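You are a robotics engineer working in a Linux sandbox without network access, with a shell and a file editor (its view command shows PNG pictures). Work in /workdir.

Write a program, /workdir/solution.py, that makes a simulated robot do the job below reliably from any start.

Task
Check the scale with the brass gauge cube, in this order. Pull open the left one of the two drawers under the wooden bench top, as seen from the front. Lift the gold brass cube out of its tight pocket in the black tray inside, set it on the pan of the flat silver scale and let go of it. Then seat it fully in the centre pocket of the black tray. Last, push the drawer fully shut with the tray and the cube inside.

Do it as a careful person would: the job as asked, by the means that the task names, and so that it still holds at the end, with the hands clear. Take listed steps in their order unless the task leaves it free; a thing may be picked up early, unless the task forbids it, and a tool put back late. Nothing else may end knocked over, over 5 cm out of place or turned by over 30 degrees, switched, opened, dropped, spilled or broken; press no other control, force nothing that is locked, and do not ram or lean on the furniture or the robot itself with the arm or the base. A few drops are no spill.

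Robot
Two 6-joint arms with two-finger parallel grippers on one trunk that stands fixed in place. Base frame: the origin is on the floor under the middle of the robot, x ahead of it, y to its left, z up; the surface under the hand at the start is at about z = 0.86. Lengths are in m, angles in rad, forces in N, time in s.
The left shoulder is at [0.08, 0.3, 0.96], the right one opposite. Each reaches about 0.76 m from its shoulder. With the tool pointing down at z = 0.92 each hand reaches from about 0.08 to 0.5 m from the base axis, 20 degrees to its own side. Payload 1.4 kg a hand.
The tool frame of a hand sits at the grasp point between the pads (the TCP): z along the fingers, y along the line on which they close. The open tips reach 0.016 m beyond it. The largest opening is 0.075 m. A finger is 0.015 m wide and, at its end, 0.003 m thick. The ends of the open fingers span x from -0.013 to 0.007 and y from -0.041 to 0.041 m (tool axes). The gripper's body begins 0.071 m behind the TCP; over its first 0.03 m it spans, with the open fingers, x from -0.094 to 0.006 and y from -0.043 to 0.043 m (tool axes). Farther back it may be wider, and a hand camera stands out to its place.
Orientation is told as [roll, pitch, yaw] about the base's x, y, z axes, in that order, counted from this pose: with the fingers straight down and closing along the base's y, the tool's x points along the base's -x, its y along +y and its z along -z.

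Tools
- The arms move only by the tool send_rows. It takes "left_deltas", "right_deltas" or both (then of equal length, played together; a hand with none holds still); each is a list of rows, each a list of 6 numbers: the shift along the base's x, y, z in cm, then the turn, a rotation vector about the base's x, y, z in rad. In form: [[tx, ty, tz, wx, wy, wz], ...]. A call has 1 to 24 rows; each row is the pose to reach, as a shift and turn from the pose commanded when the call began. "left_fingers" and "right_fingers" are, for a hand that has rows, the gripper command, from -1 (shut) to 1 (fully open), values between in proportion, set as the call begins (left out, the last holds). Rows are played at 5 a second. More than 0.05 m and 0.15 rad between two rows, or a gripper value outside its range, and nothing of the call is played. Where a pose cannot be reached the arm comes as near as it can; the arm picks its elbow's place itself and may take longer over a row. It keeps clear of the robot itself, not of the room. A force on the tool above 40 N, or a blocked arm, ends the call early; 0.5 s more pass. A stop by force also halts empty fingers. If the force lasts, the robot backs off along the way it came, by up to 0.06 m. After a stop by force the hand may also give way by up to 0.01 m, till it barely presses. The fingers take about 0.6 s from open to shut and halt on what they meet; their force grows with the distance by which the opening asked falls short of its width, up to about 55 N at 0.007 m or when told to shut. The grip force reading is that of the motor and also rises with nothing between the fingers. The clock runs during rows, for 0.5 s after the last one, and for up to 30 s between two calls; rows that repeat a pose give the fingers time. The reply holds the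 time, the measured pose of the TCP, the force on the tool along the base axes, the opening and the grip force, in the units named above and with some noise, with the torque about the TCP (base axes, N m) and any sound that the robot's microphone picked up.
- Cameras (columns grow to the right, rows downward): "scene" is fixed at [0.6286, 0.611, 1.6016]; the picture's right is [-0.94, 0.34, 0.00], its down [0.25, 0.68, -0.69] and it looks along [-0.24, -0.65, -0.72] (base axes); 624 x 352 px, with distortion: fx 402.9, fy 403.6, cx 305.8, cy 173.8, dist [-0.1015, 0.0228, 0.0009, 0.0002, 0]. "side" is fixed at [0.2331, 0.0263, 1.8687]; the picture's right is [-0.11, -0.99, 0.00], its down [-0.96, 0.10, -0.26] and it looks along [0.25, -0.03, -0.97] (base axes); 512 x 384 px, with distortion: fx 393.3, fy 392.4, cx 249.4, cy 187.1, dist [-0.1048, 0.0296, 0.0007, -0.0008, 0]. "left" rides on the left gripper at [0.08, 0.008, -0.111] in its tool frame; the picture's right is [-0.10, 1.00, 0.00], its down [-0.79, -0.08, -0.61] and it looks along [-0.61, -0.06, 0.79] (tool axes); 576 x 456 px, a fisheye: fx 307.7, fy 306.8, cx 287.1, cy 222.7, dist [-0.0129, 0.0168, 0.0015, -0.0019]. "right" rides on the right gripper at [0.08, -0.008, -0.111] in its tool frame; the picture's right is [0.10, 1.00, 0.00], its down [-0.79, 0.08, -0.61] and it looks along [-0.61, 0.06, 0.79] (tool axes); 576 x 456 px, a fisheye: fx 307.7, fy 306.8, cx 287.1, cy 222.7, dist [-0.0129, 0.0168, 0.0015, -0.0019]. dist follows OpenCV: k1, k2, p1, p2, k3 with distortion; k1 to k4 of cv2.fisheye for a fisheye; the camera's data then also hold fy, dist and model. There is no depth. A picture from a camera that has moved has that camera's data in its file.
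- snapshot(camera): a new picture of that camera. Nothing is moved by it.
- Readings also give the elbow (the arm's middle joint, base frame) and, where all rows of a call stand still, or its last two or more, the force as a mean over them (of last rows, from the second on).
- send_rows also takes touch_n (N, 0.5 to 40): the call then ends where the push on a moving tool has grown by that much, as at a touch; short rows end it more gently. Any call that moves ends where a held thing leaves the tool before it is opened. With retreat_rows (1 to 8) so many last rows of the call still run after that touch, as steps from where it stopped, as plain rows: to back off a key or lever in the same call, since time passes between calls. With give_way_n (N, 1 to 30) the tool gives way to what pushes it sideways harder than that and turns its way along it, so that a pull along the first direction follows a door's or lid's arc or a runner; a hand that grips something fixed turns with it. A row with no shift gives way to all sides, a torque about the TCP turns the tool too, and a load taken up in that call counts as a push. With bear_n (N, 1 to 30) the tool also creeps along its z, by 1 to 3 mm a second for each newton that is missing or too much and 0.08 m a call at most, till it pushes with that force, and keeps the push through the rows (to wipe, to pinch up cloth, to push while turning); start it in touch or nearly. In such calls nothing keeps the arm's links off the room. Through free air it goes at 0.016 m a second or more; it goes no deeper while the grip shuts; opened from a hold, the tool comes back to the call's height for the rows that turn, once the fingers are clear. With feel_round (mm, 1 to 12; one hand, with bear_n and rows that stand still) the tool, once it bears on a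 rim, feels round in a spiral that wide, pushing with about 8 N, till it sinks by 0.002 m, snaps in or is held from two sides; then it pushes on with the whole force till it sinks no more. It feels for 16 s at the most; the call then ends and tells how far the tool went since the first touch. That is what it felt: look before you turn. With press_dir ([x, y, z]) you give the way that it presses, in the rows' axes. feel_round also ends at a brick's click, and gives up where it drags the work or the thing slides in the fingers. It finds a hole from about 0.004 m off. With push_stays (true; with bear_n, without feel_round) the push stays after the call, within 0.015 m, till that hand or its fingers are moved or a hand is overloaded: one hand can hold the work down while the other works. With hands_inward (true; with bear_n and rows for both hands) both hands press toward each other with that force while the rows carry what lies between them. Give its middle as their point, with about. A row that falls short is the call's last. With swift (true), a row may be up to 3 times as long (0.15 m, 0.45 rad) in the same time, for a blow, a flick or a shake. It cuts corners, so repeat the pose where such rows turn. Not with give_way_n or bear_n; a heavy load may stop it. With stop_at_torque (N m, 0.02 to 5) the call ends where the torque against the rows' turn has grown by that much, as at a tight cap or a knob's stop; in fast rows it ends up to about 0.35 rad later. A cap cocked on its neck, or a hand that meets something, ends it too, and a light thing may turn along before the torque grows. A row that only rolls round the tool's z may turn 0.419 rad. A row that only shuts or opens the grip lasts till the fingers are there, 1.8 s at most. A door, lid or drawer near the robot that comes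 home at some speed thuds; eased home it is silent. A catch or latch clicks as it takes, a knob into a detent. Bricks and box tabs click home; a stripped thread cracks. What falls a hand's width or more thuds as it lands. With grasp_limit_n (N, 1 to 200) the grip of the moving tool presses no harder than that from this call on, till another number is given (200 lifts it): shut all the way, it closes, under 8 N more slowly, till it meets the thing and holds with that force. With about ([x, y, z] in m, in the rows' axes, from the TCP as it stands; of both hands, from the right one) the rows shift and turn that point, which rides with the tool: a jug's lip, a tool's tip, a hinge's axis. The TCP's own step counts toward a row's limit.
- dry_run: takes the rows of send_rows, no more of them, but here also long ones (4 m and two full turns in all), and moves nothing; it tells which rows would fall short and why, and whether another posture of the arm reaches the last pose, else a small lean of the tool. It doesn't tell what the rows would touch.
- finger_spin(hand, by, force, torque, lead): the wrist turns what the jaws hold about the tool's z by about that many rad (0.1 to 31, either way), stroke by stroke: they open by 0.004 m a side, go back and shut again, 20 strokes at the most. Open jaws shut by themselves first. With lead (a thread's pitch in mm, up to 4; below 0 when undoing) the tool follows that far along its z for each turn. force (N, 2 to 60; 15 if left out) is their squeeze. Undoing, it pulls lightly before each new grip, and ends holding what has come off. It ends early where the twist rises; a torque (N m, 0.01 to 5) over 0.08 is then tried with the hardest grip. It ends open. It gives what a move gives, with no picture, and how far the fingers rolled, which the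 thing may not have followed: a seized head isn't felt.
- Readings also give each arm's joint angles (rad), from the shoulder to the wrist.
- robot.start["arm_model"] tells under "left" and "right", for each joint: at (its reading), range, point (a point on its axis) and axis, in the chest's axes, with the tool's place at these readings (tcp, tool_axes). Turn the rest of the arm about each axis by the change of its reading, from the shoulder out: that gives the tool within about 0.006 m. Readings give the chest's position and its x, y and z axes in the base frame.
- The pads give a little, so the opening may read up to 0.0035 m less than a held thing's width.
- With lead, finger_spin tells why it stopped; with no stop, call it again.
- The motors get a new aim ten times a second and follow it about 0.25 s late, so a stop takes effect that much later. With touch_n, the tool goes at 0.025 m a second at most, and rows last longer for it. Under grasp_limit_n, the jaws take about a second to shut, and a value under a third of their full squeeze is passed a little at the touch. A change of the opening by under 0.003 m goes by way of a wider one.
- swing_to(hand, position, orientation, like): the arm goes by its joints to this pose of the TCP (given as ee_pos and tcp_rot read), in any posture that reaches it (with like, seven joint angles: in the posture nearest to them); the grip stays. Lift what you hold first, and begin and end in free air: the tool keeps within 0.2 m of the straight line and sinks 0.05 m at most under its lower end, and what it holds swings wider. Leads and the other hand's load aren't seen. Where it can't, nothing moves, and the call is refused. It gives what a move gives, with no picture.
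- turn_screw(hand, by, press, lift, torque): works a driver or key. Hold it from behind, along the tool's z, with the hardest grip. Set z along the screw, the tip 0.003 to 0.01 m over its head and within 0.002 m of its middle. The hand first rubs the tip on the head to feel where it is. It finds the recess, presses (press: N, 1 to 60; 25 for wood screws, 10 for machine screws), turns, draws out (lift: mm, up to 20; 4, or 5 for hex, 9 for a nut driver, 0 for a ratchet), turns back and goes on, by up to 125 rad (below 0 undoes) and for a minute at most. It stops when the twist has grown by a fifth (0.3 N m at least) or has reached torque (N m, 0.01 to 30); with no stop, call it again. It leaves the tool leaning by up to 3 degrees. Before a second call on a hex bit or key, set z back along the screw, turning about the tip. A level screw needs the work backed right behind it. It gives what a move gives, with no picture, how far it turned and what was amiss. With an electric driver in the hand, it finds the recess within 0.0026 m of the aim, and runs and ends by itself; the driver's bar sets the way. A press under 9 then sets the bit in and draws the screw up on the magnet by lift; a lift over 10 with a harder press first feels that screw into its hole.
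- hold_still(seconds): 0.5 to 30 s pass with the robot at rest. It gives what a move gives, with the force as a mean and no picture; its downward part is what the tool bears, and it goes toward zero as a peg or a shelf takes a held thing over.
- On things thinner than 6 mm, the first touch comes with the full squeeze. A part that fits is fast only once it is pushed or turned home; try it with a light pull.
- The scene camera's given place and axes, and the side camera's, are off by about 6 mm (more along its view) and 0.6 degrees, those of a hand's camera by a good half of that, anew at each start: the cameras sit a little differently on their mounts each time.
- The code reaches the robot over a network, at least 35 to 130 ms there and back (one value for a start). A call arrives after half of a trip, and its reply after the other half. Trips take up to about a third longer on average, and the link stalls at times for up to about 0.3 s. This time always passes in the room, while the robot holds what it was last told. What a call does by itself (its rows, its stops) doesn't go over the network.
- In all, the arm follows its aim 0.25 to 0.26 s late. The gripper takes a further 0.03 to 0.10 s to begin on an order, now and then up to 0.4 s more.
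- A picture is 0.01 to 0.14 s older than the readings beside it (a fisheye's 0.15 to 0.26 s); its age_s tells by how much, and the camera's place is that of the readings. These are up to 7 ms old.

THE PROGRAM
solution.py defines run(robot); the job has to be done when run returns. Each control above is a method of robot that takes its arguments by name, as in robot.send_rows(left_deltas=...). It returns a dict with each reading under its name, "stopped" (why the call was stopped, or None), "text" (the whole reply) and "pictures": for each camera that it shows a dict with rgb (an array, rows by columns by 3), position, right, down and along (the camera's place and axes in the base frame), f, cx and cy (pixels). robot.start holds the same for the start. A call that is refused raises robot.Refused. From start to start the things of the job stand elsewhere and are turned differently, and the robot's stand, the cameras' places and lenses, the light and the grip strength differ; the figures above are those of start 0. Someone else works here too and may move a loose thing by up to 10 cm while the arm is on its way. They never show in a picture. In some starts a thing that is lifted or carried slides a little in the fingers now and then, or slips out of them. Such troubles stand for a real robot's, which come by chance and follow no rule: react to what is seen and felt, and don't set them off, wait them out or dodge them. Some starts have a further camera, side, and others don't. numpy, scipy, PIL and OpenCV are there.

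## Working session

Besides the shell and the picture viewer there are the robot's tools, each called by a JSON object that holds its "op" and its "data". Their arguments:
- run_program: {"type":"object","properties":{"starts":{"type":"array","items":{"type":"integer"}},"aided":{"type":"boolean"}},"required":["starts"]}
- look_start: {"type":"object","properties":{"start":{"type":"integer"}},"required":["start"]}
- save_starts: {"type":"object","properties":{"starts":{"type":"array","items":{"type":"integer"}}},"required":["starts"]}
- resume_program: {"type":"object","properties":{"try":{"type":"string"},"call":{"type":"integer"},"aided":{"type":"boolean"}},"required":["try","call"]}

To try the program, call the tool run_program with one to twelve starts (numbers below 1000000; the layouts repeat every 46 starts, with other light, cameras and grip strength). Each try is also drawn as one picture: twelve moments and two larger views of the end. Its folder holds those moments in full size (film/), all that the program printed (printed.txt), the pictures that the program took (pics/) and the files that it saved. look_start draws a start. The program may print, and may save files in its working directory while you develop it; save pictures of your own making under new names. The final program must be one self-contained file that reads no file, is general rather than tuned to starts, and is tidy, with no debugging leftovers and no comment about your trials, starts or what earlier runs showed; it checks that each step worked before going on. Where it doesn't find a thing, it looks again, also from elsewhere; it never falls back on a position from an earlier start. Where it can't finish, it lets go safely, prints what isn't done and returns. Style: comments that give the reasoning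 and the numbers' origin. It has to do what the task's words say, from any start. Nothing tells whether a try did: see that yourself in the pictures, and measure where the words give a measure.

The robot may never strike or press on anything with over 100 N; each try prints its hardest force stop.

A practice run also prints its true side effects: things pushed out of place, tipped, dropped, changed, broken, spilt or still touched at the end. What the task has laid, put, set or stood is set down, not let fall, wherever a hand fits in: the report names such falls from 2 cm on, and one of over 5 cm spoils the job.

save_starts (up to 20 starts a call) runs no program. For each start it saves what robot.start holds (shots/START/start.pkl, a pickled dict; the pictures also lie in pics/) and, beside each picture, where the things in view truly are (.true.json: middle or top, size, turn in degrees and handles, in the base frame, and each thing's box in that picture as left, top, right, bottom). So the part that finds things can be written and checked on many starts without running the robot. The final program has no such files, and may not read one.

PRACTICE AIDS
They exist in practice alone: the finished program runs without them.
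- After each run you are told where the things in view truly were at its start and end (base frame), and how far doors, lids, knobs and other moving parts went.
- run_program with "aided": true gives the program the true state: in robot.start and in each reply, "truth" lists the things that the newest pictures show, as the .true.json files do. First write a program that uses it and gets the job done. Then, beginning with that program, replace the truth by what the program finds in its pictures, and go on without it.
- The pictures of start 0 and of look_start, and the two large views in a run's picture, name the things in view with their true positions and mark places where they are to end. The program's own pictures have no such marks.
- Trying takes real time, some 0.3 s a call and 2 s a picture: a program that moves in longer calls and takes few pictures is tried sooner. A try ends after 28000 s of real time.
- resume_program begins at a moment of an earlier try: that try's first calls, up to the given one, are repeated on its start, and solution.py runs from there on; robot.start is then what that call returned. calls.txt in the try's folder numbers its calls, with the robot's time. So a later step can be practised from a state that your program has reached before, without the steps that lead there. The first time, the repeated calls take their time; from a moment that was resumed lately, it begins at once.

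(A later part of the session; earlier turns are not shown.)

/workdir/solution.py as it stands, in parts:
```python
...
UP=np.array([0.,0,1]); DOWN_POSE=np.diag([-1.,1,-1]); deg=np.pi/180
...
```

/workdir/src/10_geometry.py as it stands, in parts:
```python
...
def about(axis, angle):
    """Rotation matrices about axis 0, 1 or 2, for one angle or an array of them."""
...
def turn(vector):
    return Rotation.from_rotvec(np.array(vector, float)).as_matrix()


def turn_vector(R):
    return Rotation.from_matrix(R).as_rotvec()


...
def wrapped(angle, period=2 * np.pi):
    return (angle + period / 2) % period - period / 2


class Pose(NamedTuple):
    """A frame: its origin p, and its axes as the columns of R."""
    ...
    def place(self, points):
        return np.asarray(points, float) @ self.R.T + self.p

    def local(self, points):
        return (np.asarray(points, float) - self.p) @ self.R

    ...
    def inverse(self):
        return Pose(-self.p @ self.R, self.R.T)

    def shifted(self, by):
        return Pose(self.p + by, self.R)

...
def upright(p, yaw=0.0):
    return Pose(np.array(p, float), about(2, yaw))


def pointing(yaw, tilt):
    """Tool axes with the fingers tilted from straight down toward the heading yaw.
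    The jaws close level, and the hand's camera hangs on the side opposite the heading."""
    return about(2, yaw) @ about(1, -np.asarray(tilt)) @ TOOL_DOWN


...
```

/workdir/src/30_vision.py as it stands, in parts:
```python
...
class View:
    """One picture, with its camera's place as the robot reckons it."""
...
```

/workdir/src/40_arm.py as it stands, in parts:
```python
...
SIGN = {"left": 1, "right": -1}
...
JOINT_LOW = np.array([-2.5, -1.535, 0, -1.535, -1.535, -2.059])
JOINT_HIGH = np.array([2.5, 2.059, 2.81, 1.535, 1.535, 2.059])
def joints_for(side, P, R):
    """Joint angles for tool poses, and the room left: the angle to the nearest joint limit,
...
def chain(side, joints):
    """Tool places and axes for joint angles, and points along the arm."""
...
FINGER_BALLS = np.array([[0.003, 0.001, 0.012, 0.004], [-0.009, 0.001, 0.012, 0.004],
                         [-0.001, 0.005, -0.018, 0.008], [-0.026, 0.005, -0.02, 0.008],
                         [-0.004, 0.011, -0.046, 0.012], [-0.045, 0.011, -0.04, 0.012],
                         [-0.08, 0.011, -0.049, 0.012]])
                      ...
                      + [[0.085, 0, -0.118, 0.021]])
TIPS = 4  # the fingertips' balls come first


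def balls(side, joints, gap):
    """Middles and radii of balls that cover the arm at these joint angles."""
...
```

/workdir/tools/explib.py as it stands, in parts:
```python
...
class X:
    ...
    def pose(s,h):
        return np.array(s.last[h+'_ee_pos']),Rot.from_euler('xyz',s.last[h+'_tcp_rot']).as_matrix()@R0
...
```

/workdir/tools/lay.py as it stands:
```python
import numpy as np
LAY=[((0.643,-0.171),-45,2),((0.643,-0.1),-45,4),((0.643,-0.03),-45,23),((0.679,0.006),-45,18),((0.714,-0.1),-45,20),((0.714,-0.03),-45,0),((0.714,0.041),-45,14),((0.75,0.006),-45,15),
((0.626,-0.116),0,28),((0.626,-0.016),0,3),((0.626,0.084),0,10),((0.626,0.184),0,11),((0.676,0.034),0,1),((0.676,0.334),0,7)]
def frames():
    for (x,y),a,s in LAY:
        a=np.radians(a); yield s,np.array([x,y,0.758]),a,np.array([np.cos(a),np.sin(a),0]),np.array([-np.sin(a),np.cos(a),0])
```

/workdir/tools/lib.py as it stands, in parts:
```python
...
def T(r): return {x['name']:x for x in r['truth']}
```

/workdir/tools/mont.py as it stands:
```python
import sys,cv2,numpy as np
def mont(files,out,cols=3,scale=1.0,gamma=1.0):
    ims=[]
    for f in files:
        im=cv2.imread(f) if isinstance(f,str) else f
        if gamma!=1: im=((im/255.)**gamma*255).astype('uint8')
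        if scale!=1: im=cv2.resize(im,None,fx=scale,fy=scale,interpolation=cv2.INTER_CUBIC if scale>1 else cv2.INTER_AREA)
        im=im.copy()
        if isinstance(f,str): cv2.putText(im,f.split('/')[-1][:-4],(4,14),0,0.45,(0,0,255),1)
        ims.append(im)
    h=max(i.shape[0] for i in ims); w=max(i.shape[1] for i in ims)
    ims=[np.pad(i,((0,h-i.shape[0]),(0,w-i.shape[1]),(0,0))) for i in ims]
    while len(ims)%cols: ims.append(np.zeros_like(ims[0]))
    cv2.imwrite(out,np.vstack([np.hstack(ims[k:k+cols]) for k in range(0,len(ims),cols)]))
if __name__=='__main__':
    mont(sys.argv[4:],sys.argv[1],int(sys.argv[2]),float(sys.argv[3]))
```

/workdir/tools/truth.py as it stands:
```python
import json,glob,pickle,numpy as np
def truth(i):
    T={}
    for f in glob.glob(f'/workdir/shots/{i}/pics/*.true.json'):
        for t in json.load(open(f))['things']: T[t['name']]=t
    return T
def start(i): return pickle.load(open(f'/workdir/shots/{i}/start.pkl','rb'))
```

View /tmp/m.png

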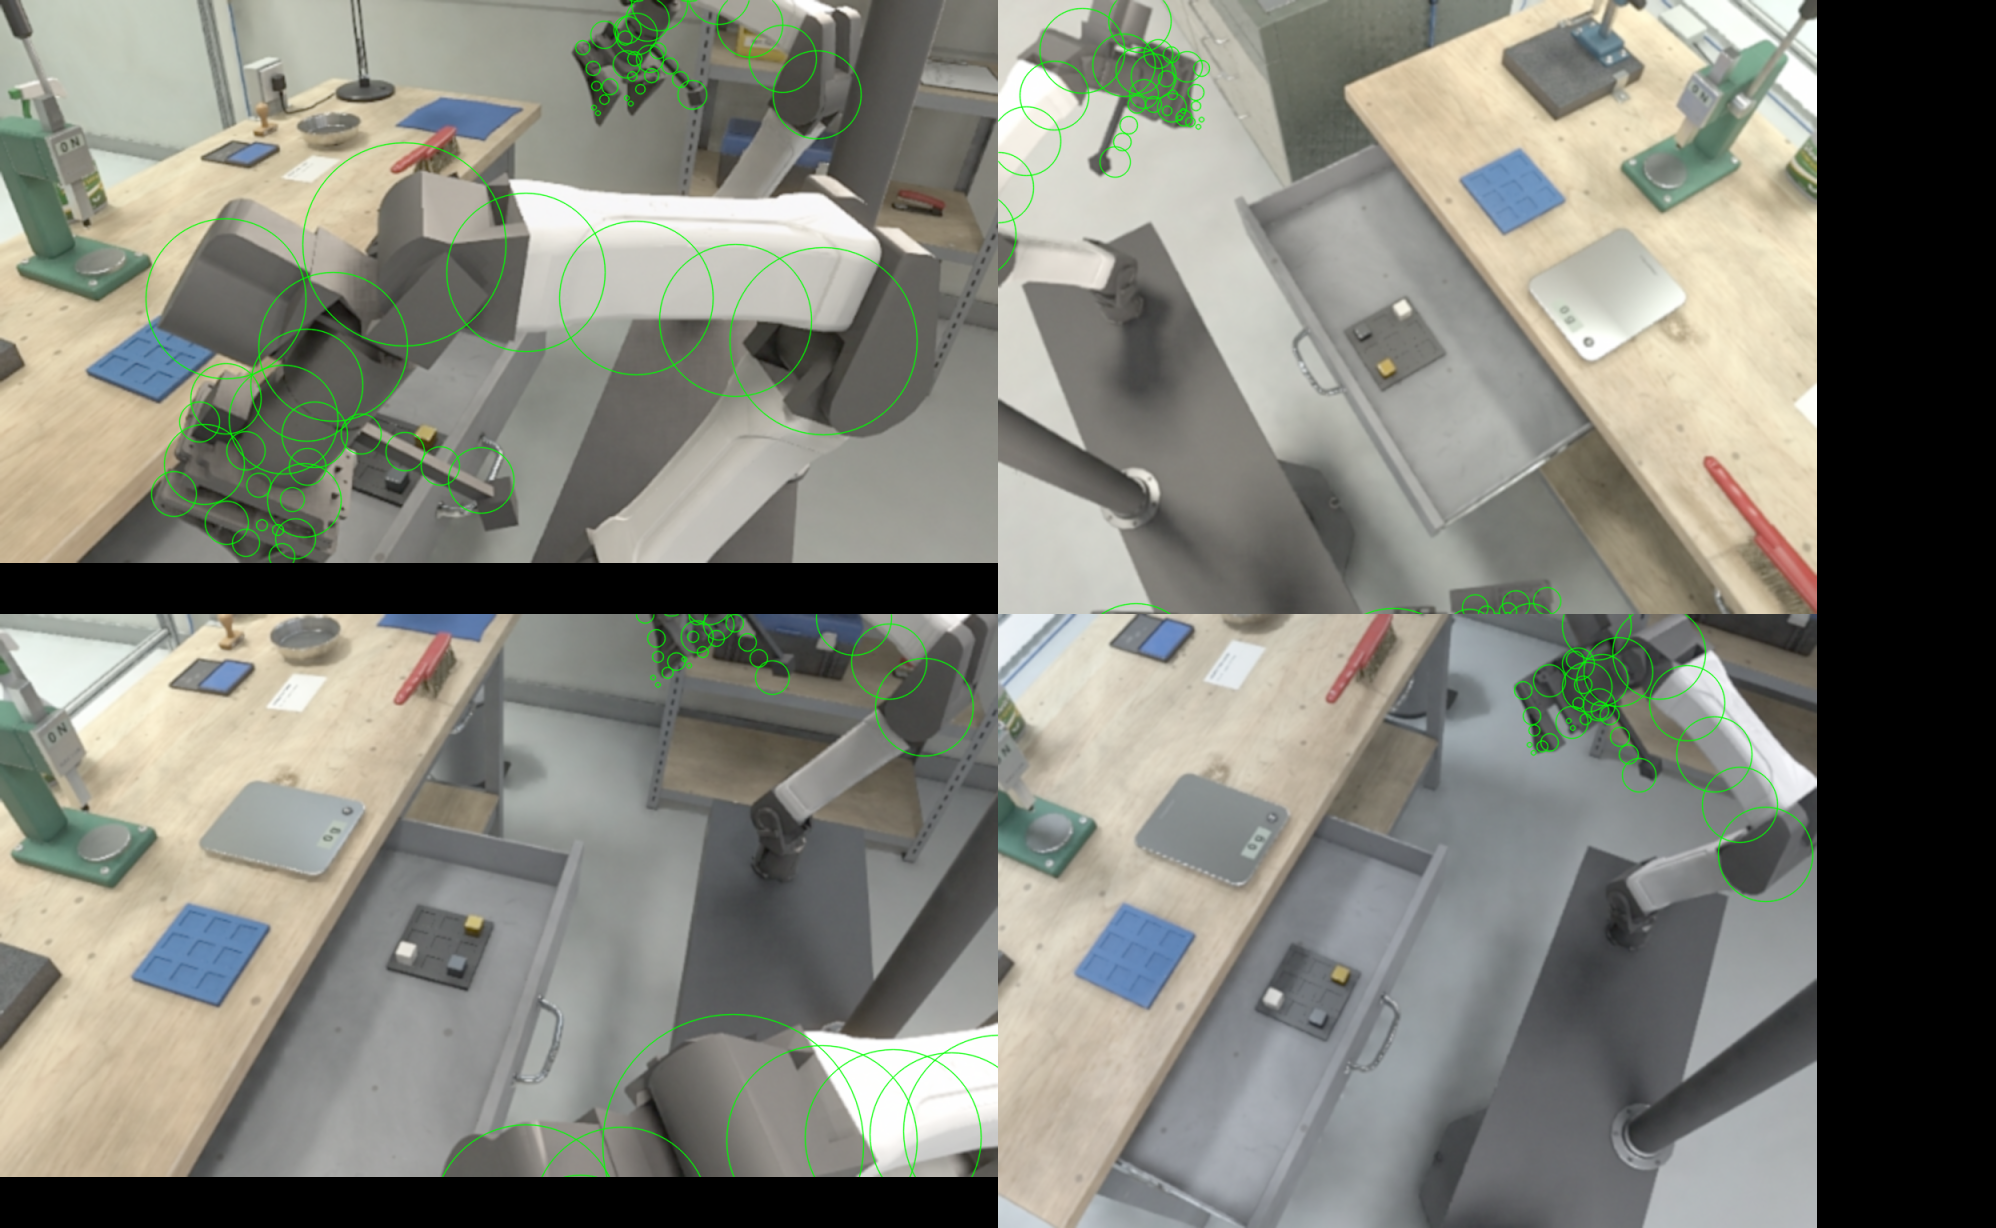

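```bash
cd /workdir && cat > src/50_room.py <<'E'

# ---------------------------------------------------------------------------
# Obstacles
# ---------------------------------------------------------------------------

# Boxes as (low corner, high corner).  The robot's own: shoulder beam, column and mast.
TRUNK = [((-0.07, -0.425, 0.81), (0.167, 0.425, 0.89)), ((-0.07, -0.07, 0), (0.07, 0.07, 0.81)),
         ((-0.06, -0.03, 0.89), (0.0, 0.03, 2.0))]
# The bench: its top, what is under it, the second drawer's handle, and the tall
# instruments along its back.
BENCH = [((BENCH_EDGE, -1.2, SLAB_BOTTOM), (0.8, BENCH_LEFT_END, BENCH_TOP)),
         ((PANEL_FRONT, -1.2, 0), (0.8, BENCH_LEFT_END, SLAB_BOTTOM)),
         ((-0.006, -0.78, 0.745), (PANEL_FRONT, -0.64, 0.77)),
         ((0.28, -1.2, BENCH_TOP), (0.8, BENCH_LEFT_END, 1.4))]
DRAWER = [((PANEL_FRONT, -0.35, PANEL_BOTTOM), (PANEL_BACK, 0.35, PANEL_TOP)),
          ((PANEL_BACK, -0.34, PANEL_BOTTOM), (0.55, -DRAWER_HALF_WIDTH, WALL_TOP)),
          ((PANEL_BACK, DRAWER_HALF_WIDTH, PANEL_BOTTOM), (0.55, 0.34, WALL_TOP)),
          ((PANEL_BACK, -0.34, PANEL_BOTTOM), (0.55, 0.34, DRAWER_FLOOR))]
HANDLE = [((-0.006, -0.07, 0.745), (PANEL_FRONT, 0.07, 0.77))]
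# The tray is as high as the cubes in it, and the scale as its button.
TRAY = [((-TRAY_SIDE / 2, -TRAY_SIDE / 2, -TRAY_THICKNESS),
         (TRAY_SIDE / 2, TRAY_SIDE / 2, CUBE - POCKET_DEPTH))]
SCALE = [((-SCALE_SIZE[0] / 2, -SCALE_SIZE[1] / 2, BENCH_TOP - SCALE_TOP),
          (SCALE_SIZE[0] / 2, SCALE_SIZE[1] / 2, 0.003))]
FORWARD = np.array([1.0, 0.0, 0.0])


def distance(points, boxes):
    """From each point to the nearest box; negative inside one."""
    nearest = np.inf
    for low, high in boxes:
        x, y, z = (np.maximum(a - points[..., i], points[..., i] - b)
                   for i, (a, b) in enumerate(zip(low, high)))
        outside = np.sqrt(np.maximum(x, 0) ** 2 + np.maximum(y, 0) ** 2 + np.maximum(z, 0) ** 2)
        nearest = np.minimum(nearest, outside + np.minimum(np.maximum(np.maximum(x, y), z), 0))
    return nearest


class Room:
    """What is known of the workplace.  Places of things are kept in the bench's frame."""

    def __init__(self):
        self.opening = 0.0
        self.tray = None
        self.scale = None
        self.arms = []

    def clearance(self, arm, joints, gap, working=False, opening=None):
        """The least distance of the arm from anything, for each set of joint angles.
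        At work, the fingertips may touch, and the fingers may go between the cubes."""
        middles, radii = balls(arm.side, joints, gap)
        on_bench = arm.bench.local(middles)
        opening = np.asarray(self.opening if opening is None else opening)
        in_drawer = on_bench + opening[..., None, None] * FORWARD
        # The controller keeps a centimetre or so from the trunk by itself.
        found = [distance(middles, TRUNK) - 0.01, distance(on_bench, BENCH + self.clutter()),
                 distance(in_drawer, DRAWER)]
        fine = [distance(in_drawer, HANDLE)]
        if self.tray is not None:
            fine.append(distance(self.tray.local(on_bench), TRAY))
        if self.scale is not None:
            found.append(distance(self.scale.local(on_bench), SCALE))
        found = np.min(found, 0)
        first = FINGERS if working else 0
        found[..., first:] = np.minimum(found, np.min(fine, 0))[..., first:]
        least = (found - radii)[..., TIPS if working else 0:].min(-1)
        for other in self.arms:
            if other is not arm:
                there, sizes = balls(other.side, other.joints, other.gap)
                box = [((there - sizes[:, None]).min(0), (there + sizes[:, None]).max(0))]
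                least = np.minimum(least, (distance(middles, box) - radii).min(-1))
        return least

    def clutter(self):
        """Hand tools up to 0.09 m high may lie on the top, except right beside the scale."""
        if self.scale is None:
            return [((0.0, -1.2, BENCH_TOP), (0.8, BENCH_LEFT_END, BENCH_TOP + 0.09))]
        return [((0.0, low, BENCH_TOP), (0.8, high, BENCH_TOP + 0.09)) for low, high in
                ((-1.2, self.scale.p[1] - 0.22), (self.scale.p[1] + 0.33, BENCH_LEFT_END))]

    def overhang(self, points):
        """How far points lie outside the ground plan of the open drawer and the top behind it."""
        side = DRAWER_HALF_WIDTH - 0.04
        plan = [((PANEL_BACK - self.opening + 0.04, -side, 0), (0.8, side, 2)),
                ((BENCH_EDGE + 0.04, -1.2, 0), (0.8, side, 2))]
        return np.maximum(distance(points, plan), 0)

E
python3 - <<'E'
s=open('/workdir/src/40_arm.py').read()
s=s.replace("TIPS = 4  # the fingertips' balls come first\n","TIPS, FINGERS = 4, 2 * len(FINGER_BALLS)  # so many of an arm's balls come first\n")
open('/workdir/src/40_arm.py','w').write(s)
E
cat > src/60_motion.py <<'E'

# ---------------------------------------------------------------------------
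# Moving
# ---------------------------------------------------------------------------

FULL_GAP = 0.075


class Trouble(Exception):
    """A step did not work out; its caller may look again and retry."""


class Arm:
    """One arm.  Its poses are in the base frame as this arm's readings tell it."""

    def __init__(self, robot, side, room):
        self.robot, self.side, self.room = robot, side, room
        self.bench = None
        self.read(robot.start)
        self.aim = self.pose
        picture = robot.start["pictures"][side]
        self.mount = self.camera_pose(picture).inverse() @ self.pose
        self.random = np.random.default_rng(0)
        room.arms.append(self)

    @staticmethod
    def camera_pose(picture):
        axes = np.array([picture[name] for name in ("right", "down", "along")], float)
        return Pose(np.array(picture["position"], float), turn(turn_vector(axes.T)))

    def read(self, reply):
        R = Rotation.from_euler("xyz", reply[self.side + "_tcp_rot"]).as_matrix() @ TOOL_DOWN
        self.pose = Pose(np.array(reply[self.side + "_ee_pos"], float), R)
        self.gap = reply[self.side + "_finger_gap"]

    @property
    def joints(self):
        return joints_for(self.side, *self.pose)[0]

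    def look(self):
        time.sleep(0.4)  # a picture is up to 0.26 s old, and the arm has only just stopped
        picture = self.robot.snapshot(camera=self.side)["pictures"][self.side]
        self.pose = self.camera_pose(picture) @ self.mount
        return View(picture, self.pose, self.gap)

    def within_reach(self, pose):
        joints, room = joints_for(self.side, *pose)
        if room > 0.02:
            return pose
        low = JOINT_LOW + [0.02, 0.02, 0.12, 0.02, 0.02, 0.02]  # never a dead straight elbow
        straighter = max(low[2] - joints[2], 0)
        joints = joints - straighter / 2 * np.array([0, 1, 0, 1, 0, 0])
        return Pose(*chain(self.side, np.clip(joints, low, JOINT_HIGH - 0.02))[:2])

    def follow(self, poses, gap=None, **options):
        """Play poses, five a second.  Tells whether the arm got through them."""
        if gap is not None:
            options[self.side + "_fingers"] = float(np.clip(2 * gap / FULL_GAP - 1, -1, 1))
        for first in range(0, len(poses), 24):
            part = poses[first:first + 24]
            rows = [np.r_[100 * (p - self.aim.p), turn_vector(R @ self.aim.R.T)].tolist()
                    for p, R in part]
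            reply = self.robot.send_rows(**{self.side + "_deltas": rows}, **options)
            self.read(reply)
            if reply["stopped"] or "out of reach" in reply["text"]:
                self.aim = self.pose  # the command now lies about where the tool got to
                return False
            self.aim = part[-1]
        return True

    def line(self, goal, step=0.02, **options):
        """Command a straight way to goal, in rows of at most step (m) and 0.12 rad."""
        goal = self.within_reach(goal)
        shift, spin = goal.p - self.aim.p, turn_vector(goal.R @ self.aim.R.T)
        count = 1 + int(max(np.linalg.norm(shift) / step, np.linalg.norm(spin) / 0.12))
        return self.follow([Pose(self.aim.p + share * shift, turn(share * spin) @ self.aim.R)
                            for share in np.arange(1, count + 1) / count], **options)

    def grip(self, gap, **options):
        self.follow([self.aim] * 4, gap, **options)

    def nudge(self, goal, step=0.01, **options):
        """Move by what is missing to goal.  Friction and sag hold the tool off its command;
        that lead is kept, up to 0.02 m and 0.1 rad, which also bounds any push."""
        lead, twist = self.aim.p - self.pose.p, turn_vector(self.aim.R @ self.pose.R.T)
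        lead *= min(1, 0.02 / max(np.linalg.norm(lead), 1e-9))
        twist *= min(1, 0.1 / max(np.linalg.norm(twist), 1e-9))
        return self.line(Pose(goal.p + lead, turn(twist) @ goal.R), step, **options)

    def settle(self, goal, tolerance=0.002, rounds=3, **options):
        for _ in range(rounds):
            if not self.nudge(goal, **options):
                return False
            if np.linalg.norm(goal.p - self.pose.p) < tolerance:
                break
        return True

    def route(self, goal, gap, loaded):
        """Joint angles at the corners of a short way to goal that keeps off the obstacles:
        two corners between its ends are drawn at random, ever nearer the best so far."""
        start, (end, room) = joints_for(self.side, *self.aim)[0], joints_for(self.side, *goal)
        if room < -0.2:
            raise Trouble(f"a place is out of the {self.side} arm's reach")
        end = joints_for(self.side, *self.within_reach(goal))[0]
        best = np.linspace(start, end, 4)
        for spread in (0, 0.5, 0.3, 0.2, 0.1, 0.05):
            ways = np.tile(best, (150 if spread else 1, 1, 1))
            ways[1:, 1:3] = np.clip(ways[1:, 1:3] + spread * (
                self.random.normal(size=(len(ways) - 1, 1, 6))
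                + 0.6 * self.random.normal(size=(len(ways) - 1, 2, 6))),
                JOINT_LOW + [0.1, 0.1, 0.3, 0.1, 0.1, 0.1], JOINT_HIGH - 0.1)
            joints = np.concatenate([np.linspace(ways[:, i], ways[:, i + 1], 12, axis=1)
                                     for i in range(3)], 1)
            P = chain(self.side, joints)[0]
            steps = (np.linalg.norm(np.diff(P, axis=1), axis=-1)
                     + 0.1 * np.linalg.norm(np.diff(joints, axis=1), axis=-1))
            clear = self.room.clearance(self, joints, gap)
            # The readings may be 0.02 m off, so coming within 0.05 m begins to cost.
            toll = 1 + (np.maximum(0.05 - clear, 0) / 0.01) ** 2 + 200 * (clear < 0)
            if loaded:  # carry low, and over a surface
                toll += 300 * self.room.overhang(self.bench.local(P)) + 10 * np.maximum(
                    P[..., 2] - SCALE_TOP, 0)
            choice = np.argmin(np.sum(steps * (toll[:, 1:] + toll[:, :-1]), 1))
            best, clear = ways[choice], clear[choice]
            if not spread and not loaded and clear.min() > 0.045:
                break
        if clear.min() < min(clear[0], clear[-1], 0.015) - 0.01:
            raise Trouble(f"the {self.side} arm finds no free way")
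        return best

    def swing(self, corners_, step, gap=None):
        """Go through joint angles in rows of at most step (m) and 0.13 rad."""
        fine = np.vstack([np.linspace(a, b, 200) for a, b in zip(corners_, corners_[1:])])
        P, R, _ = chain(self.side, fine)
        turns = np.linalg.norm(turn_vector(R[1:] @ np.swapaxes(R[:-1], 1, 2)), axis=-1)
        rows = np.cumsum(np.maximum(np.linalg.norm(np.diff(P, axis=0), axis=-1) / step,
                                    turns / 0.13))
        picks = np.searchsorted(rows, np.linspace(0, rows[-1], int(rows[-1]) + 2)[1:-1]) + 1
        return self.follow([Pose(P[i], R[i]) for i in [*picks, -1]], gap)

    def travel(self, goal, gap=None, loaded=False):
        """Go to goal round the obstacles."""
        for _ in range(3):
            way = self.route(goal, max(self.gap, gap or 0), loaded)
            if self.swing(way, 0.025 if loaded else 0.04, gap):
                return
        raise Trouble(f"the {self.side} arm was stopped on its way")

    def park(self):
        """Fold the arm up at its own side, out of the other's way."""
        sign = SIGN[self.side]
        rest = Pose(np.array([0.24, 0.44 * sign, 1.1]), pointing(0.65 * sign, 35 * DEG))
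        if np.linalg.norm(self.aim.p - rest.p) > 0.02:
            self.travel(rest)

E
cat > tools/devlog.py <<'E'

# ---- development only ----
import pickle
LOG=[]; TXT=[]
def note(*a): TXT.append(' '.join(str(x) for x in a))
np.set_printoptions(precision=4,suppress=True,linewidth=250)
class Spy:
    def __init__(s,robot): s.r=robot; s.start=robot.start; s.Refused=robot.Refused; s.n=0; s.last=robot.start
    def __getattr__(s,name):
        f=getattr(s.r,name)
        def g(**kw):
            import inspect
            r=f(**kw); s.n+=1
            st=[x.function for x in inspect.stack(0)[1:7] if x.function not in('g','run','<module>','_run_code','_run_module_code','run_path','follow')]
            tag='<'.join(st[:4])
            if name=='snapshot':
                LOG.append((tag,kw['camera'],s.n,s.last,r)); note(f'#{s.n} snap {kw["camera"]} {tag}')
            elif name!='dry_run':
                s.last=r; sd='left' if 'left_deltas' in kw or kw.get('hand')=='left' else 'right'
                extra=[l for l in r['text'].split('\n') if not l.startswith(('left_','right_','chest','time_s','truth'))]
                rows=kw.get(sd+'_deltas',[[0]*6]); LOG.append((tag,sd,s.n,kw,r))
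                note(f'#{s.n} t={r["time_s"]} {sd[0]} {tag} n={len(rows)} d={np.round(np.array(rows[-1][:3])*10,1)} p={r[sd+"_ee_pos"]} F={r[sd+"_ft_force"]} gap={r[sd+"_finger_gap"]}/{r[sd+"_grip_force"]}',r['stopped'] or '',extra or '')
            return r
        return g
def save():
    pickle.dump(LOG,open('log.pkl','wb')); open('log.txt','w').write('\n'.join(TXT)+'\n')
def things(r): return {x['name']:x for x in r['truth']}
E
cat > /tmp/pull.py <<'E'
exec(open('/workdir/tools/lib.py').read())
from lay import frames
from truth import start
class Fake:
    start=start(0)
def handle_grasp(tilt, roll, swivel):
    return pointing(0, tilt) @ about(2, roll * np.pi / 2) @ about(1, swivel)
for s,H,yaw,u,v in frames():
    room=Room(); arms=[Arm(Fake,sd,room) for sd in SIGN]
    for a in arms:
        a.bench=upright(H*[1,1,0],yaw); sg=SIGN[a.side]; a.pose=a.aim=Pose(np.array([0.24,0.44*sg,1.1]),pointing(0.65*sg,35*DEG))
    t0=time.time(); out=[]
    d=np.linspace(0,0.44,23)
    for a in arms:
        opts=np.array(list(itertools.product((1,-1),np.arange(-40,41,10)*DEG,(-0.02,0,0.02),np.array([70,78,86])*DEG,np.array([10,20,30,45])*DEG)))
        roll,sw,dv,ta,tb=opts.T[:,:,None]
        tilt=ta+(tb-ta)*np.minimum(d/0.38,1)
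        R=a.bench.R@pointing(0,tilt)@about(2,roll*np.pi/2)@about(1,sw)
        P=a.bench.place(np.stack(np.broadcast_arrays(-d,dv,HANDLE_HEIGHT),-1))
        q,rm=joints_for(a.side,P,R); keep=rm[:,0]>0
        if not keep.any(): continue
        q,rm,opts=q[keep],rm[keep],opts[keep]
        c=room.clearance(a,q,0.012,True,d); c0=room.clearance(a,q[:,0],0.05,True,0)
        ok=np.cumprod((c>0.008)&((rm>0.15)|(d<0.03)),1); D=d[np.maximum(ok.sum(1)-1,0)]
        sc=np.minimum(D,0.42)+3*np.minimum(c0,0.02)+0.2*np.minimum(rm[:,0],0.3)-0.05*abs(opts[:,1])-0.5*abs(opts[:,2])-0.02*(opts[:,3]-opts[:,4])
        i=np.argmax(sc); out.append((sc[i].round(3),a.side,'D',D[i].round(2),'c0',c0[i].round(3),'rm0',rm[i,0].round(2),(opts[i]*[1,1/DEG,1,1/DEG,1/DEG]).round(2)))
    print(s,H[:2],round(time.time()-t0,1),*max(out,key=lambda x:x[0]),'|',*min(out,key=lambda x:x[0])[:4])
E
python3 /tmp/pull.py
```

```text
2 [ 0.643 -0.171] 0.4 0.505 right D 0.42 c0 0.027 rm0 0.43 [ -1. -10.   0.  86.  10.] | 0.47 left D 0.44
4 [ 0.643 -0.1  ] 0.6 0.526 left D 0.44 c0 0.023 rm0 0.35 [-1.  0.  0. 86. 45.] | 0.491 right D 0.42
23 [ 0.643 -0.03 ] 0.6 0.526 left D 0.44 c0 0.023 rm0 0.49 [-1.  0.  0. 86. 45.] | 0.452 right D 0.4
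18 [0.679 0.006] 0.5 0.526 left D 0.44 c0 0.023 rm0 0.39 [-1.  0.  0. 86. 45.] | 0.303 right D 0.28
20 [ 0.714 -0.1  ] 0.2 0.491 right D 0.42 c0 0.022 rm0 0.36 [ -1. -40.   0.  86.  45.] | 0.491 right D 0.42
0 [ 0.714 -0.03 ] 0.3 0.506 left D 0.44 c0 0.018 rm0 0.31 [ -1. -20.   0.  78.  45.] | 0.384 right D 0.36
14 [0.714 0.041] 0.4 0.517 left D 0.44 c0 0.027 rm0 0.33 [ -1. -10.   0.  86.  45.] | 0.087 right D 0.06
15 [0.75  0.006] 0.1 0.463 left D 0.44 c0 0.017 rm0 0.2 [ -1.   -30.    -0.02  78.    45.  ] | 0.039 right D 0.06
28 [ 0.626 -0.116] 0.8 0.465 right D 0.38 c0 0.016 rm0 0.45 [-1.  0.  0. 78. 10.] | 0.433 left D 0.36
3 [ 0.626 -0.016] 0.9 0.473 left D 0.38 c0 0.023 rm0 0.46 [ 1.  0.  0. 86. 10.] | 0.473 left D 0.38
10 [0.626 0.084] 0.8 0.473 left D 0.38 c0 0.023 rm0 0.31 [ 1.  0.  0. 86. 10.] | 0.444 right D 0.36
11 [0.626 0.184] 0.6 0.465 left D 0.38 c0 0.016 rm0 0.32 [ 1.  0.  0. 78. 10.] | 0.397 right D 0.36
1 [0.676 0.034] 0.7 0.513 left D 0.42 c0 0.023 rm0 0.42 [ 1.  0.  0. 86. 10.] | 0.504 right D 0.42
7 [0.676 0.334] 0.5 0.505 left D 0.42 c0 0.016 rm0 0.38 [ 1.  0.  0. 78. 10.] | 0.505 left D 0.42
```

```bash
cd /workdir && cat > src/70_plan.py <<'E'

# ---------------------------------------------------------------------------
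# Choosing poses
# ---------------------------------------------------------------------------

EYE = np.array([0.08, 0.0, -0.111])     # a hand's camera in its tool's frame
SIGHT = np.array([-0.31, 0.0, 0.951])   # the middle of its view that the gripper leaves free
HANDLE_GAP = 0.05


def vantage(arm, target, range_, tilt, swing=0.0):
    """A pose from which the arm's camera sees target (bench frame) from about range_ away,
    with the fingers near this tilt, and its cost.  swing asks for a view from one side."""
    point = arm.bench.place(target)
    toward = np.arctan2(*(point - SHOULDER[arm.side])[1::-1])
    turns, tilts, ranges = np.array(list(itertools.product(
        np.arange(-60, 61, 15) * DEG, np.arange(0, 61, 5) * DEG, (1, 1.15, 1.3, 1.5)))).T
    R = pointing(toward + turns, tilts)
    P = point - (range_ * ranges)[:, None] * (R @ SIGHT) - R @ EYE
    joints, room = joints_for(arm.side, P, R)
    clear = arm.room.clearance(arm, joints, FULL_GAP)
    askew = wrapped(toward + turns - arm.bench.yaw - swing)
    cost = (abs(tilts - tilt) + 0.3 * abs(askew) + ranges + 10 * np.maximum(0.25 - room, 0)
            + 100 * np.maximum(0.05 - clear, 0))
    best = np.argmin(cost)
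    return Pose(P[best], R[best]), cost[best]


def plan_pull(arm):
    """The arm's best way to draw the handle out: (merit, tool poses in the bench's frame).
    The jaws close on the bar from above and below, nearly level to pass under the top,
    and pivot down about it on the way so that the wrist stays off the trunk."""
    out = np.arange(0, DRAWER_TRAVEL - 0.015, 0.01)
    options = np.array(list(itertools.product(
        (-90, 90), range(-40, 41, 10), (70, 78, 86), (10, 20, 30, 45, 60), (-0.02, 0, 0.02))))
    roll, swivel, first, last = options.T[:4, :, None] * DEG
    aside = options[:, 4:]
    tilt = first + (last - first) * np.clip((out - 0.03) / 0.35, 0, 1)
    R = pointing(0, tilt) @ about(2, roll) @ about(1, swivel)
    P = np.stack(np.broadcast_arrays(0.003 - out, aside, HANDLE_HEIGHT), -1)
    joints, room = joints_for(arm.side, arm.bench.place(P), arm.bench.R @ R)
    before = joints_for(arm.side, arm.bench.place(P[:, 0] - 0.1 * R[:, 0, :, 2]),
                        arm.bench.R @ R[:, 0])[1]
    usable = np.flatnonzero((room[:, 0] > 0) & (before > 0.1))
    if not len(usable):
        return -np.inf, []
    joints, room = joints[usable], room[usable]
    free = arm.room.clearance(arm, joints, 0.012, True, out) > 0.008
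    count = np.cumprod(free & ((room > 0.15) | (out < 0.03)), 1).sum(1)
    under_top = arm.room.clearance(arm, joints[:, 0], HANDLE_GAP, True, 0.0)
    merit = (0.01 * count + 3 * np.minimum(under_top, 0.02) + 0.2 * np.minimum(room[:, 0], 0.3)
             - (0.05 * abs(swivel) + 0.5 * abs(aside) + 0.02 * (first - last))[usable, 0])
    best = np.argmax(merit)
    return merit[best], [Pose(p, r) for p, r in zip(P[usable[best]], R[usable[best]])][:count[best]]

E
cat > src/exp2.py <<'E'
def run(robot):
    robot=Spy(robot); room=Room(); arms=[Arm(robot,s,room) for s in SIGN]
    d=things(robot.start)['left inspection bench drawer']
    H=np.array(d['handles'][0]); u=-np.array(d['axis']); yaw=np.arctan2(u[1],u[0]); bench=upright(H*[1,1,0],yaw)
    LOG.append(('start','',0,None,robot.start))
    try:
        for a in arms:
            a.bench=bench; sg=SIGN[a.side]
            if a.pose.p[2]<0.98: a.line(Pose(a.pose.p+[-0.05,0,0.13],pointing(0,15*DEG)),0.04)
            g=Pose(np.array([0.31,0.3*sg,1.08]),pointing(-20*sg*DEG,45*DEG))
            a.swing([a.joints,joints_for(a.side,*g)[0]],0.04)
        for a in arms: a.look()
        room.scale=upright([0.124,-0.184,SCALE_TOP])
        for a in arms: a.park()
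        (m,way),a=max([(plan_pull(a),a) for a in arms],key=lambda x:x[0][0]); note('pull',a.side,m,len(way))
        g=bench@way[0]
        a.travel(g.shifted(-0.1*g.R[:,2]),gap=HANDLE_GAP); a.look()
        a.settle(g.shifted(-0.045*g.R[:,2]+0.005*UP),0.004); a.look()
        a.settle(g.shifted(0.005*UP),0.004); a.look()
        a.grip(0,grasp_limit_n=20); a.grip(0); p0=a.pose.p; off=a.pose.p-g.p
        a.follow([(bench@w).shifted(off) for w in way[:2]+way[2:-2:2]+way[-2:]+way[-1:]])
        a.grip(0.035); room.opening=float((p0-a.pose.p)@bench.R[:,0]); note('opening',room.opening)
        a.line(a.aim.shifted(-0.05*a.aim.R[:,2]))
        target=np.array([(PANEL_BACK-room.opening)/2+0.02,-0.08,DRAWER_FLOOR])
        a.park()
        (g,c),a=min([(vantage(a,target,0.38,10*DEG),a) for a in arms],key=lambda x:x[0][1]); note('vantage',a.side,c)
        a.travel(g,gap=FULL_GAP); a.look()
        T=things(LOG[-1][-1]); now=T['left inspection bench drawer']['now']; c=bench.local(T['black sample tray middle centre pocket']['top'])
        print('handle',H[:2],round(yaw/DEG),'opening',round(room.opening,3),now,'tray',(c[:2]+[now,0]).round(3))
        a.park()
        (g,c),a=min([(vantage(a,room.scale.p,0.33,35*DEG),a) for a in arms],key=lambda x:x[0][1]); note('vantage',a.side,c)
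        a.travel(g,gap=FULL_GAP); a.look()
    finally: save()
E
cat src/[0-9][0-9]_*.py tools/devlog.py src/exp2.py > solution.py
```

```text
(no output)
```

{"op": "run_program", "data": {"starts": [11,15,28], "aided": true}}

```text
start 11: the program ran to its end; ended at 55 s after 25 calls; force stops 0; side effects: brass cube was dragged, not carried; picture: runs/010_start11/film.png
truly, at the start (base frame, m): left inspection bench drawer middle [0.819, 0.184, 0.737], slid to 0.0 (shut 0.0, open 0.445); parts scale pan top [0.768, 0.0, 0.878], turned -90.0 degrees; hand brush middle [0.68, -0.43, 0.899], turned -87.0 degrees; parts scale tare button middle [0.664, -0.055, 0.879], slid to -0.0 (shut 0.0, open 0.002)
truly, at the end (base frame, m): left inspection bench drawer middle [0.481, 0.184, 0.737], slid to 0.3388 (shut 0.0, open 0.445); brass cube middle [0.525, -0.008, 0.727], turned -90.0 degrees; parts scale pan top [0.768, 0.0, 0.878], turned -90.0 degrees; black sample tray middle centre pocket top [0.567, 0.034, 0.715], turned -90.0 degrees; parts scale tare button middle [0.664, -0.055, 0.879], slid to -0.0 (shut 0.0, open 0.002); parts scale middle [0.75, 0.0, 0.869], turned -90.0 degrees; blue cube tray middle [0.74, 0.25, 0.865], turned -90.0 degrees; plastic cube middle [0.609, 0.076, 0.727], turned -90.0 degrees; steel cube middle [0.525, 0.076, 0.727], turned -90.0 degrees; black sample tray middle [0.567, 0.034, 0.712], turned -90.0 degrees; press ram middle [0.99, 0.13, 1.07], slid to -0.0 (shut 0.0, open 0.038)
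truly, parts that move: left inspection bench drawer slides from 0 (shut) to 445 (open) mm: 0 at the start, 0 to 338.8 on the way, 338.8 at the end; parts scale tare button slides from 0 (shut) to 2 (open) mm: -0 at the start, -0 to -0 on the way, -0 at the end; press ram slides from 0 (shut) to 38 (open) mm: -0 at the start, -0 to -0 on the way, -0 at the end
handle [0.626 0.184] 0 opening 0.361 0.3388 tray [ 0.28 -0.15]

start 15: the program ran to its end; ended at 49 s after 25 calls; force stops 0; side effects: brass cube was dragged, not carried; picture: runs/010_start15/film.png
truly, at the start (base frame, m): left inspection bench drawer middle [0.886, -0.131, 0.737], slid to 0.0 (shut 0.0, open 0.445); parts scale pan top [0.72, -0.225, 0.878], turned -135.0 degrees; hand brush middle [0.353, -0.467, 0.899], turned -132.0 degrees; parts scale tare button middle [0.607, -0.19, 0.879], slid to -0.0 (shut 0.0, open 0.002)
truly, at the end (base frame, m): left inspection bench drawer middle [0.588, 0.167, 0.737], slid to 0.4216 (shut 0.0, open 0.445); brass cube middle [0.541, -0.058, 0.727], turned -135.0 degrees; parts scale pan top [0.72, -0.225, 0.878], turned -135.0 degrees; black sample tray middle centre pocket top [0.601, -0.058, 0.715], turned -135.0 degrees; parts scale tare button middle [0.607, -0.19, 0.879], slid to -0.0 (shut 0.0, open 0.002); parts scale middle [0.707, -0.212, 0.869], turned -135.0 degrees; plastic cube middle [0.66, -0.058, 0.727], turned -135.0 degrees; black sample tray middle [0.601, -0.058, 0.712], turned -135.0 degrees; steel cube middle [0.601, 0.002, 0.727], turned -135.0 degrees; blue cube tray middle [0.877, -0.028, 0.865], turned -135.0 degrees; hand brush middle [0.353, -0.467, 0.899], turned -132.0 degrees; press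 ram middle [0.969, -0.29, 1.07], slid to -0.0 (shut 0.0, open 0.038); inspection card middle [0.573, -0.601, 0.86], turned -131.0 degrees
truly, parts that move: left inspection bench drawer slides from 0 (shut) to 445 (open) mm: 0 at the start, 0 to 421.6 on the way, 421.6 at the end; parts scale tare button slides from 0 (shut) to 2 (open) mm: -0 at the start, -0 to -0 on the way, -0 at the end; right inspection bench drawer slides from 0 (shut) to 445 (open) mm: 0 at the start, 0 to 0 on the way, 0 at the end; press ram slides from 0 (shut) to 38 (open) mm: -0 at the start, -0 to -0 on the way, -0 at the end
handle [0.75  0.006] -45 opening 0.423 0.4216 tray [ 0.361 -0.151]

start 28: the program ran to its end; ended at 50 s after 24 calls; force stops 0; side effects: brass cube was dragged, not carried; picture: runs/010_start28/film.png
truly, at the start (base frame, m): left inspection bench drawer middle [0.819, -0.116, 0.737], slid to 0.0 (shut 0.0, open 0.445); parts scale pan top [0.768, -0.3, 0.878], turned -90.0 degrees; parts scale tare button middle [0.664, -0.355, 0.879], slid to -0.0 (shut 0.0, open 0.002)
truly, at the end (base frame, m): left inspection bench drawer middle [0.459, -0.116, 0.737], slid to 0.3608 (shut 0.0, open 0.445); brass cube middle [0.391, -0.409, 0.727], turned -90.0 degrees; parts scale pan top [0.768, -0.3, 0.878], turned -90.0 degrees; black sample tray middle centre pocket top [0.433, -0.367, 0.715], turned -90.0 degrees; parts scale tare button middle [0.664, -0.355, 0.879], slid to -0.0 (shut 0.0, open 0.002); parts scale middle [0.75, -0.3, 0.869], turned -90.0 degrees; plastic cube middle [0.475, -0.325, 0.727], turned -90.0 degrees; blue cube tray middle [0.74, -0.05, 0.865], turned -90.0 degrees; black sample tray middle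 [0.433, -0.367, 0.712], turned -90.0 degrees; steel cube middle [0.391, -0.325, 0.727], turned -90.0 degrees; press ram middle [0.99, -0.17, 1.07], slid to -0.0 (shut 0.0, open 0.038)
truly, parts that move: left inspection bench drawer slides from 0 (shut) to 445 (open) mm: 0 at the start, 0 to 360.8 on the way, 360.8 at the end; parts scale tare button slides from 0 (shut) to 2 (open) mm: -0 at the start, -0 to -0 on the way, -0 at the end; press ram slides from 0 (shut) to 38 (open) mm: -0 at the start, -0 to -0 on the way, -0 at the end
handle [ 0.626 -0.116] 0 opening 0.372 0.3608 tray [ 0.168 -0.251]
```

```bash
cd /workdir; cut -c1-250 runs/010_start11/log.txt | sed -n 5,40p; python3 tools/mont.py /tmp/m.png 4 0.8 $(ls runs/010_start11/pics/0[0-9][0-9]_*.png | grep -v 000_) 
```

```text
#5 snap right look<_run_module_as_main
#6 t=9.0 l swing<travel<park n=8 d=[-70. 140.  20.] p=[0.2419, 0.438, 1.0971] F=[1.2, -1.6, -0.8] gap=0.0749/0.1  ["left joints allow a turn about the tool's z of: [2.269, -2.269]"]
#7 t=11.3 r swing<travel<park n=8 d=[ -70. -140.   20.] p=[0.2412, -0.44, 1.0989] F=[0.8, 1.2, -4.8] gap=0.0751/0.1  ["right joints allow a turn about the tool's z of: [2.269, -2.269]"]
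pull left 0.4544825124442112 39
#8 t=18.4 l swing<travel n=22 d=[ 295.  -256.  -307.8] p=[0.5338, 0.1854, 0.7924] F=[-2.6, 2.4, 5.6] gap=0.05/0.1  ["left joints allow a turn about the tool's z of: [0.524, -3.491]"]
#9 snap left look<_run_module_as_main
#10 t=20.9 l line<nudge<settle n=6 d=[ 52.6  -0.7 -14.8] p=[0.5872, 0.1815, 0.783] F=[-3.6, 1.0, 3.6] gap=0.05/0.0  ["left joints allow a turn about the tool's z of: [0.524, -3.491]"]
#11 t=21.7 l line<nudge<settle n=1 d=[-0.5  2.5 -4.6] p=[0.5878, 0.1832, 0.778] F=[-2.8, 0.3, 3.4] gap=0.05/0.1  ["left joints allow a turn about the tool's z of: [0.524, -3.491]"]
#12 snap left look<_run_module_as_main
#13 t=24.0 l line<nudge<settle n=5 d=[ 40.7   1.4 -15.7] p=[0.6286, 0.1839, 0.7635] F=[-5.9, 1.3, 5.2] gap=0.05/0.0  ["left joints allow a turn about the tool's z of: [0.524, -3.491]"]
#14 snap left look<_run_module_as_main
#15 t=28.0 l grip<_run_module_as_main n=4 d=[0. 0. 0.] p=[0.6262, 0.1848, 0.7556] F=[-2.8, -1.5, 1.3] gap=0.0127/16.4  ["left joints allow a turn about the tool's z of: [0.524, -3.491]"]
#16 t=29.6 l grip<_run_module_as_main n=4 d=[0. 0. 0.] p=[0.6261, 0.1844, 0.7559] F=[0.0, -1.1, -0.1] gap=0.0127/16.7  ["left joints allow a turn about the tool's z of: [0.524, -3.491]"]
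#17 t=35.0 l _run_module_as_main n=23 d=[-381.7   -2.8   -1.2] p=[0.275, 0.1788, 0.7627] F=[3.5, 1.5, 2.3] gap=0.0123/23.4  ["left joints allow a turn about the tool's z of: [0.175, -0.698]"]
#18 t=36.7 l grip<_run_module_as_main n=4 d=[0. 0. 0.] p=[0.2652, 0.1794, 0.7598] F=[3.2, 0.8, 0.6] gap=0.0353/1.3  ["left joints allow a turn about the tool's z of: [0.175, -0.698]"]
opening 0.3609
#19 t=38.0 l line<_run_module_as_main n=3 d=[-8.7  0.  49.2] p=[0.2367, 0.1881, 0.8036] F=[0.9, 0.8, -1.2] gap=0.035/0.1  ["left joints allow a turn about the tool's z of: [0.175, -3.142]"]
#20 t=43.4 l swing<travel<park n=19 d=[  2.6 255.6 294.9] p=[0.2406, 0.4404, 1.0957] F=[-0.8, -2.1, -5.7] gap=0.035/0.0  ["left joints allow a turn about the tool's z of: [2.269, -2.269]"]
vantage left 1.0295745349883674
#21 t=46.5 l swing<travel n=12 d=[ 172.7 -343.9 -153. ] p=[0.4112, 0.0964, 0.9471] F=[-7.8, 6.2, -2.6] gap=0.0752/0.0  ["left joints allow a turn about the tool's z of: [2.793, -1.396]"]
#22 snap left look<_run_module_as_main
#23 t=50.2 l swing<travel<park n=12 d=[-172.7  343.9  153. ] p=[0.2442, 0.4396, 1.1042] F=[2.4, 0.6, 3.6] gap=0.0752/0.1  ["left joints allow a turn about the tool's z of: [2.269, -2.269]"]
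vantage left 1.2975711273618802
#24 t=54.1 l swing<travel n=16 d=[ 364.  -376.5  -94.3] p=[0.6032, 0.0678, 1.009] F=[-2.6, 0.7, -0.6] gap=0.0752/0.1  ["left joints allow a turn about the tool's z of: [2.094, -2.094]"]
#25 snap left look<_run_module_as_main
```

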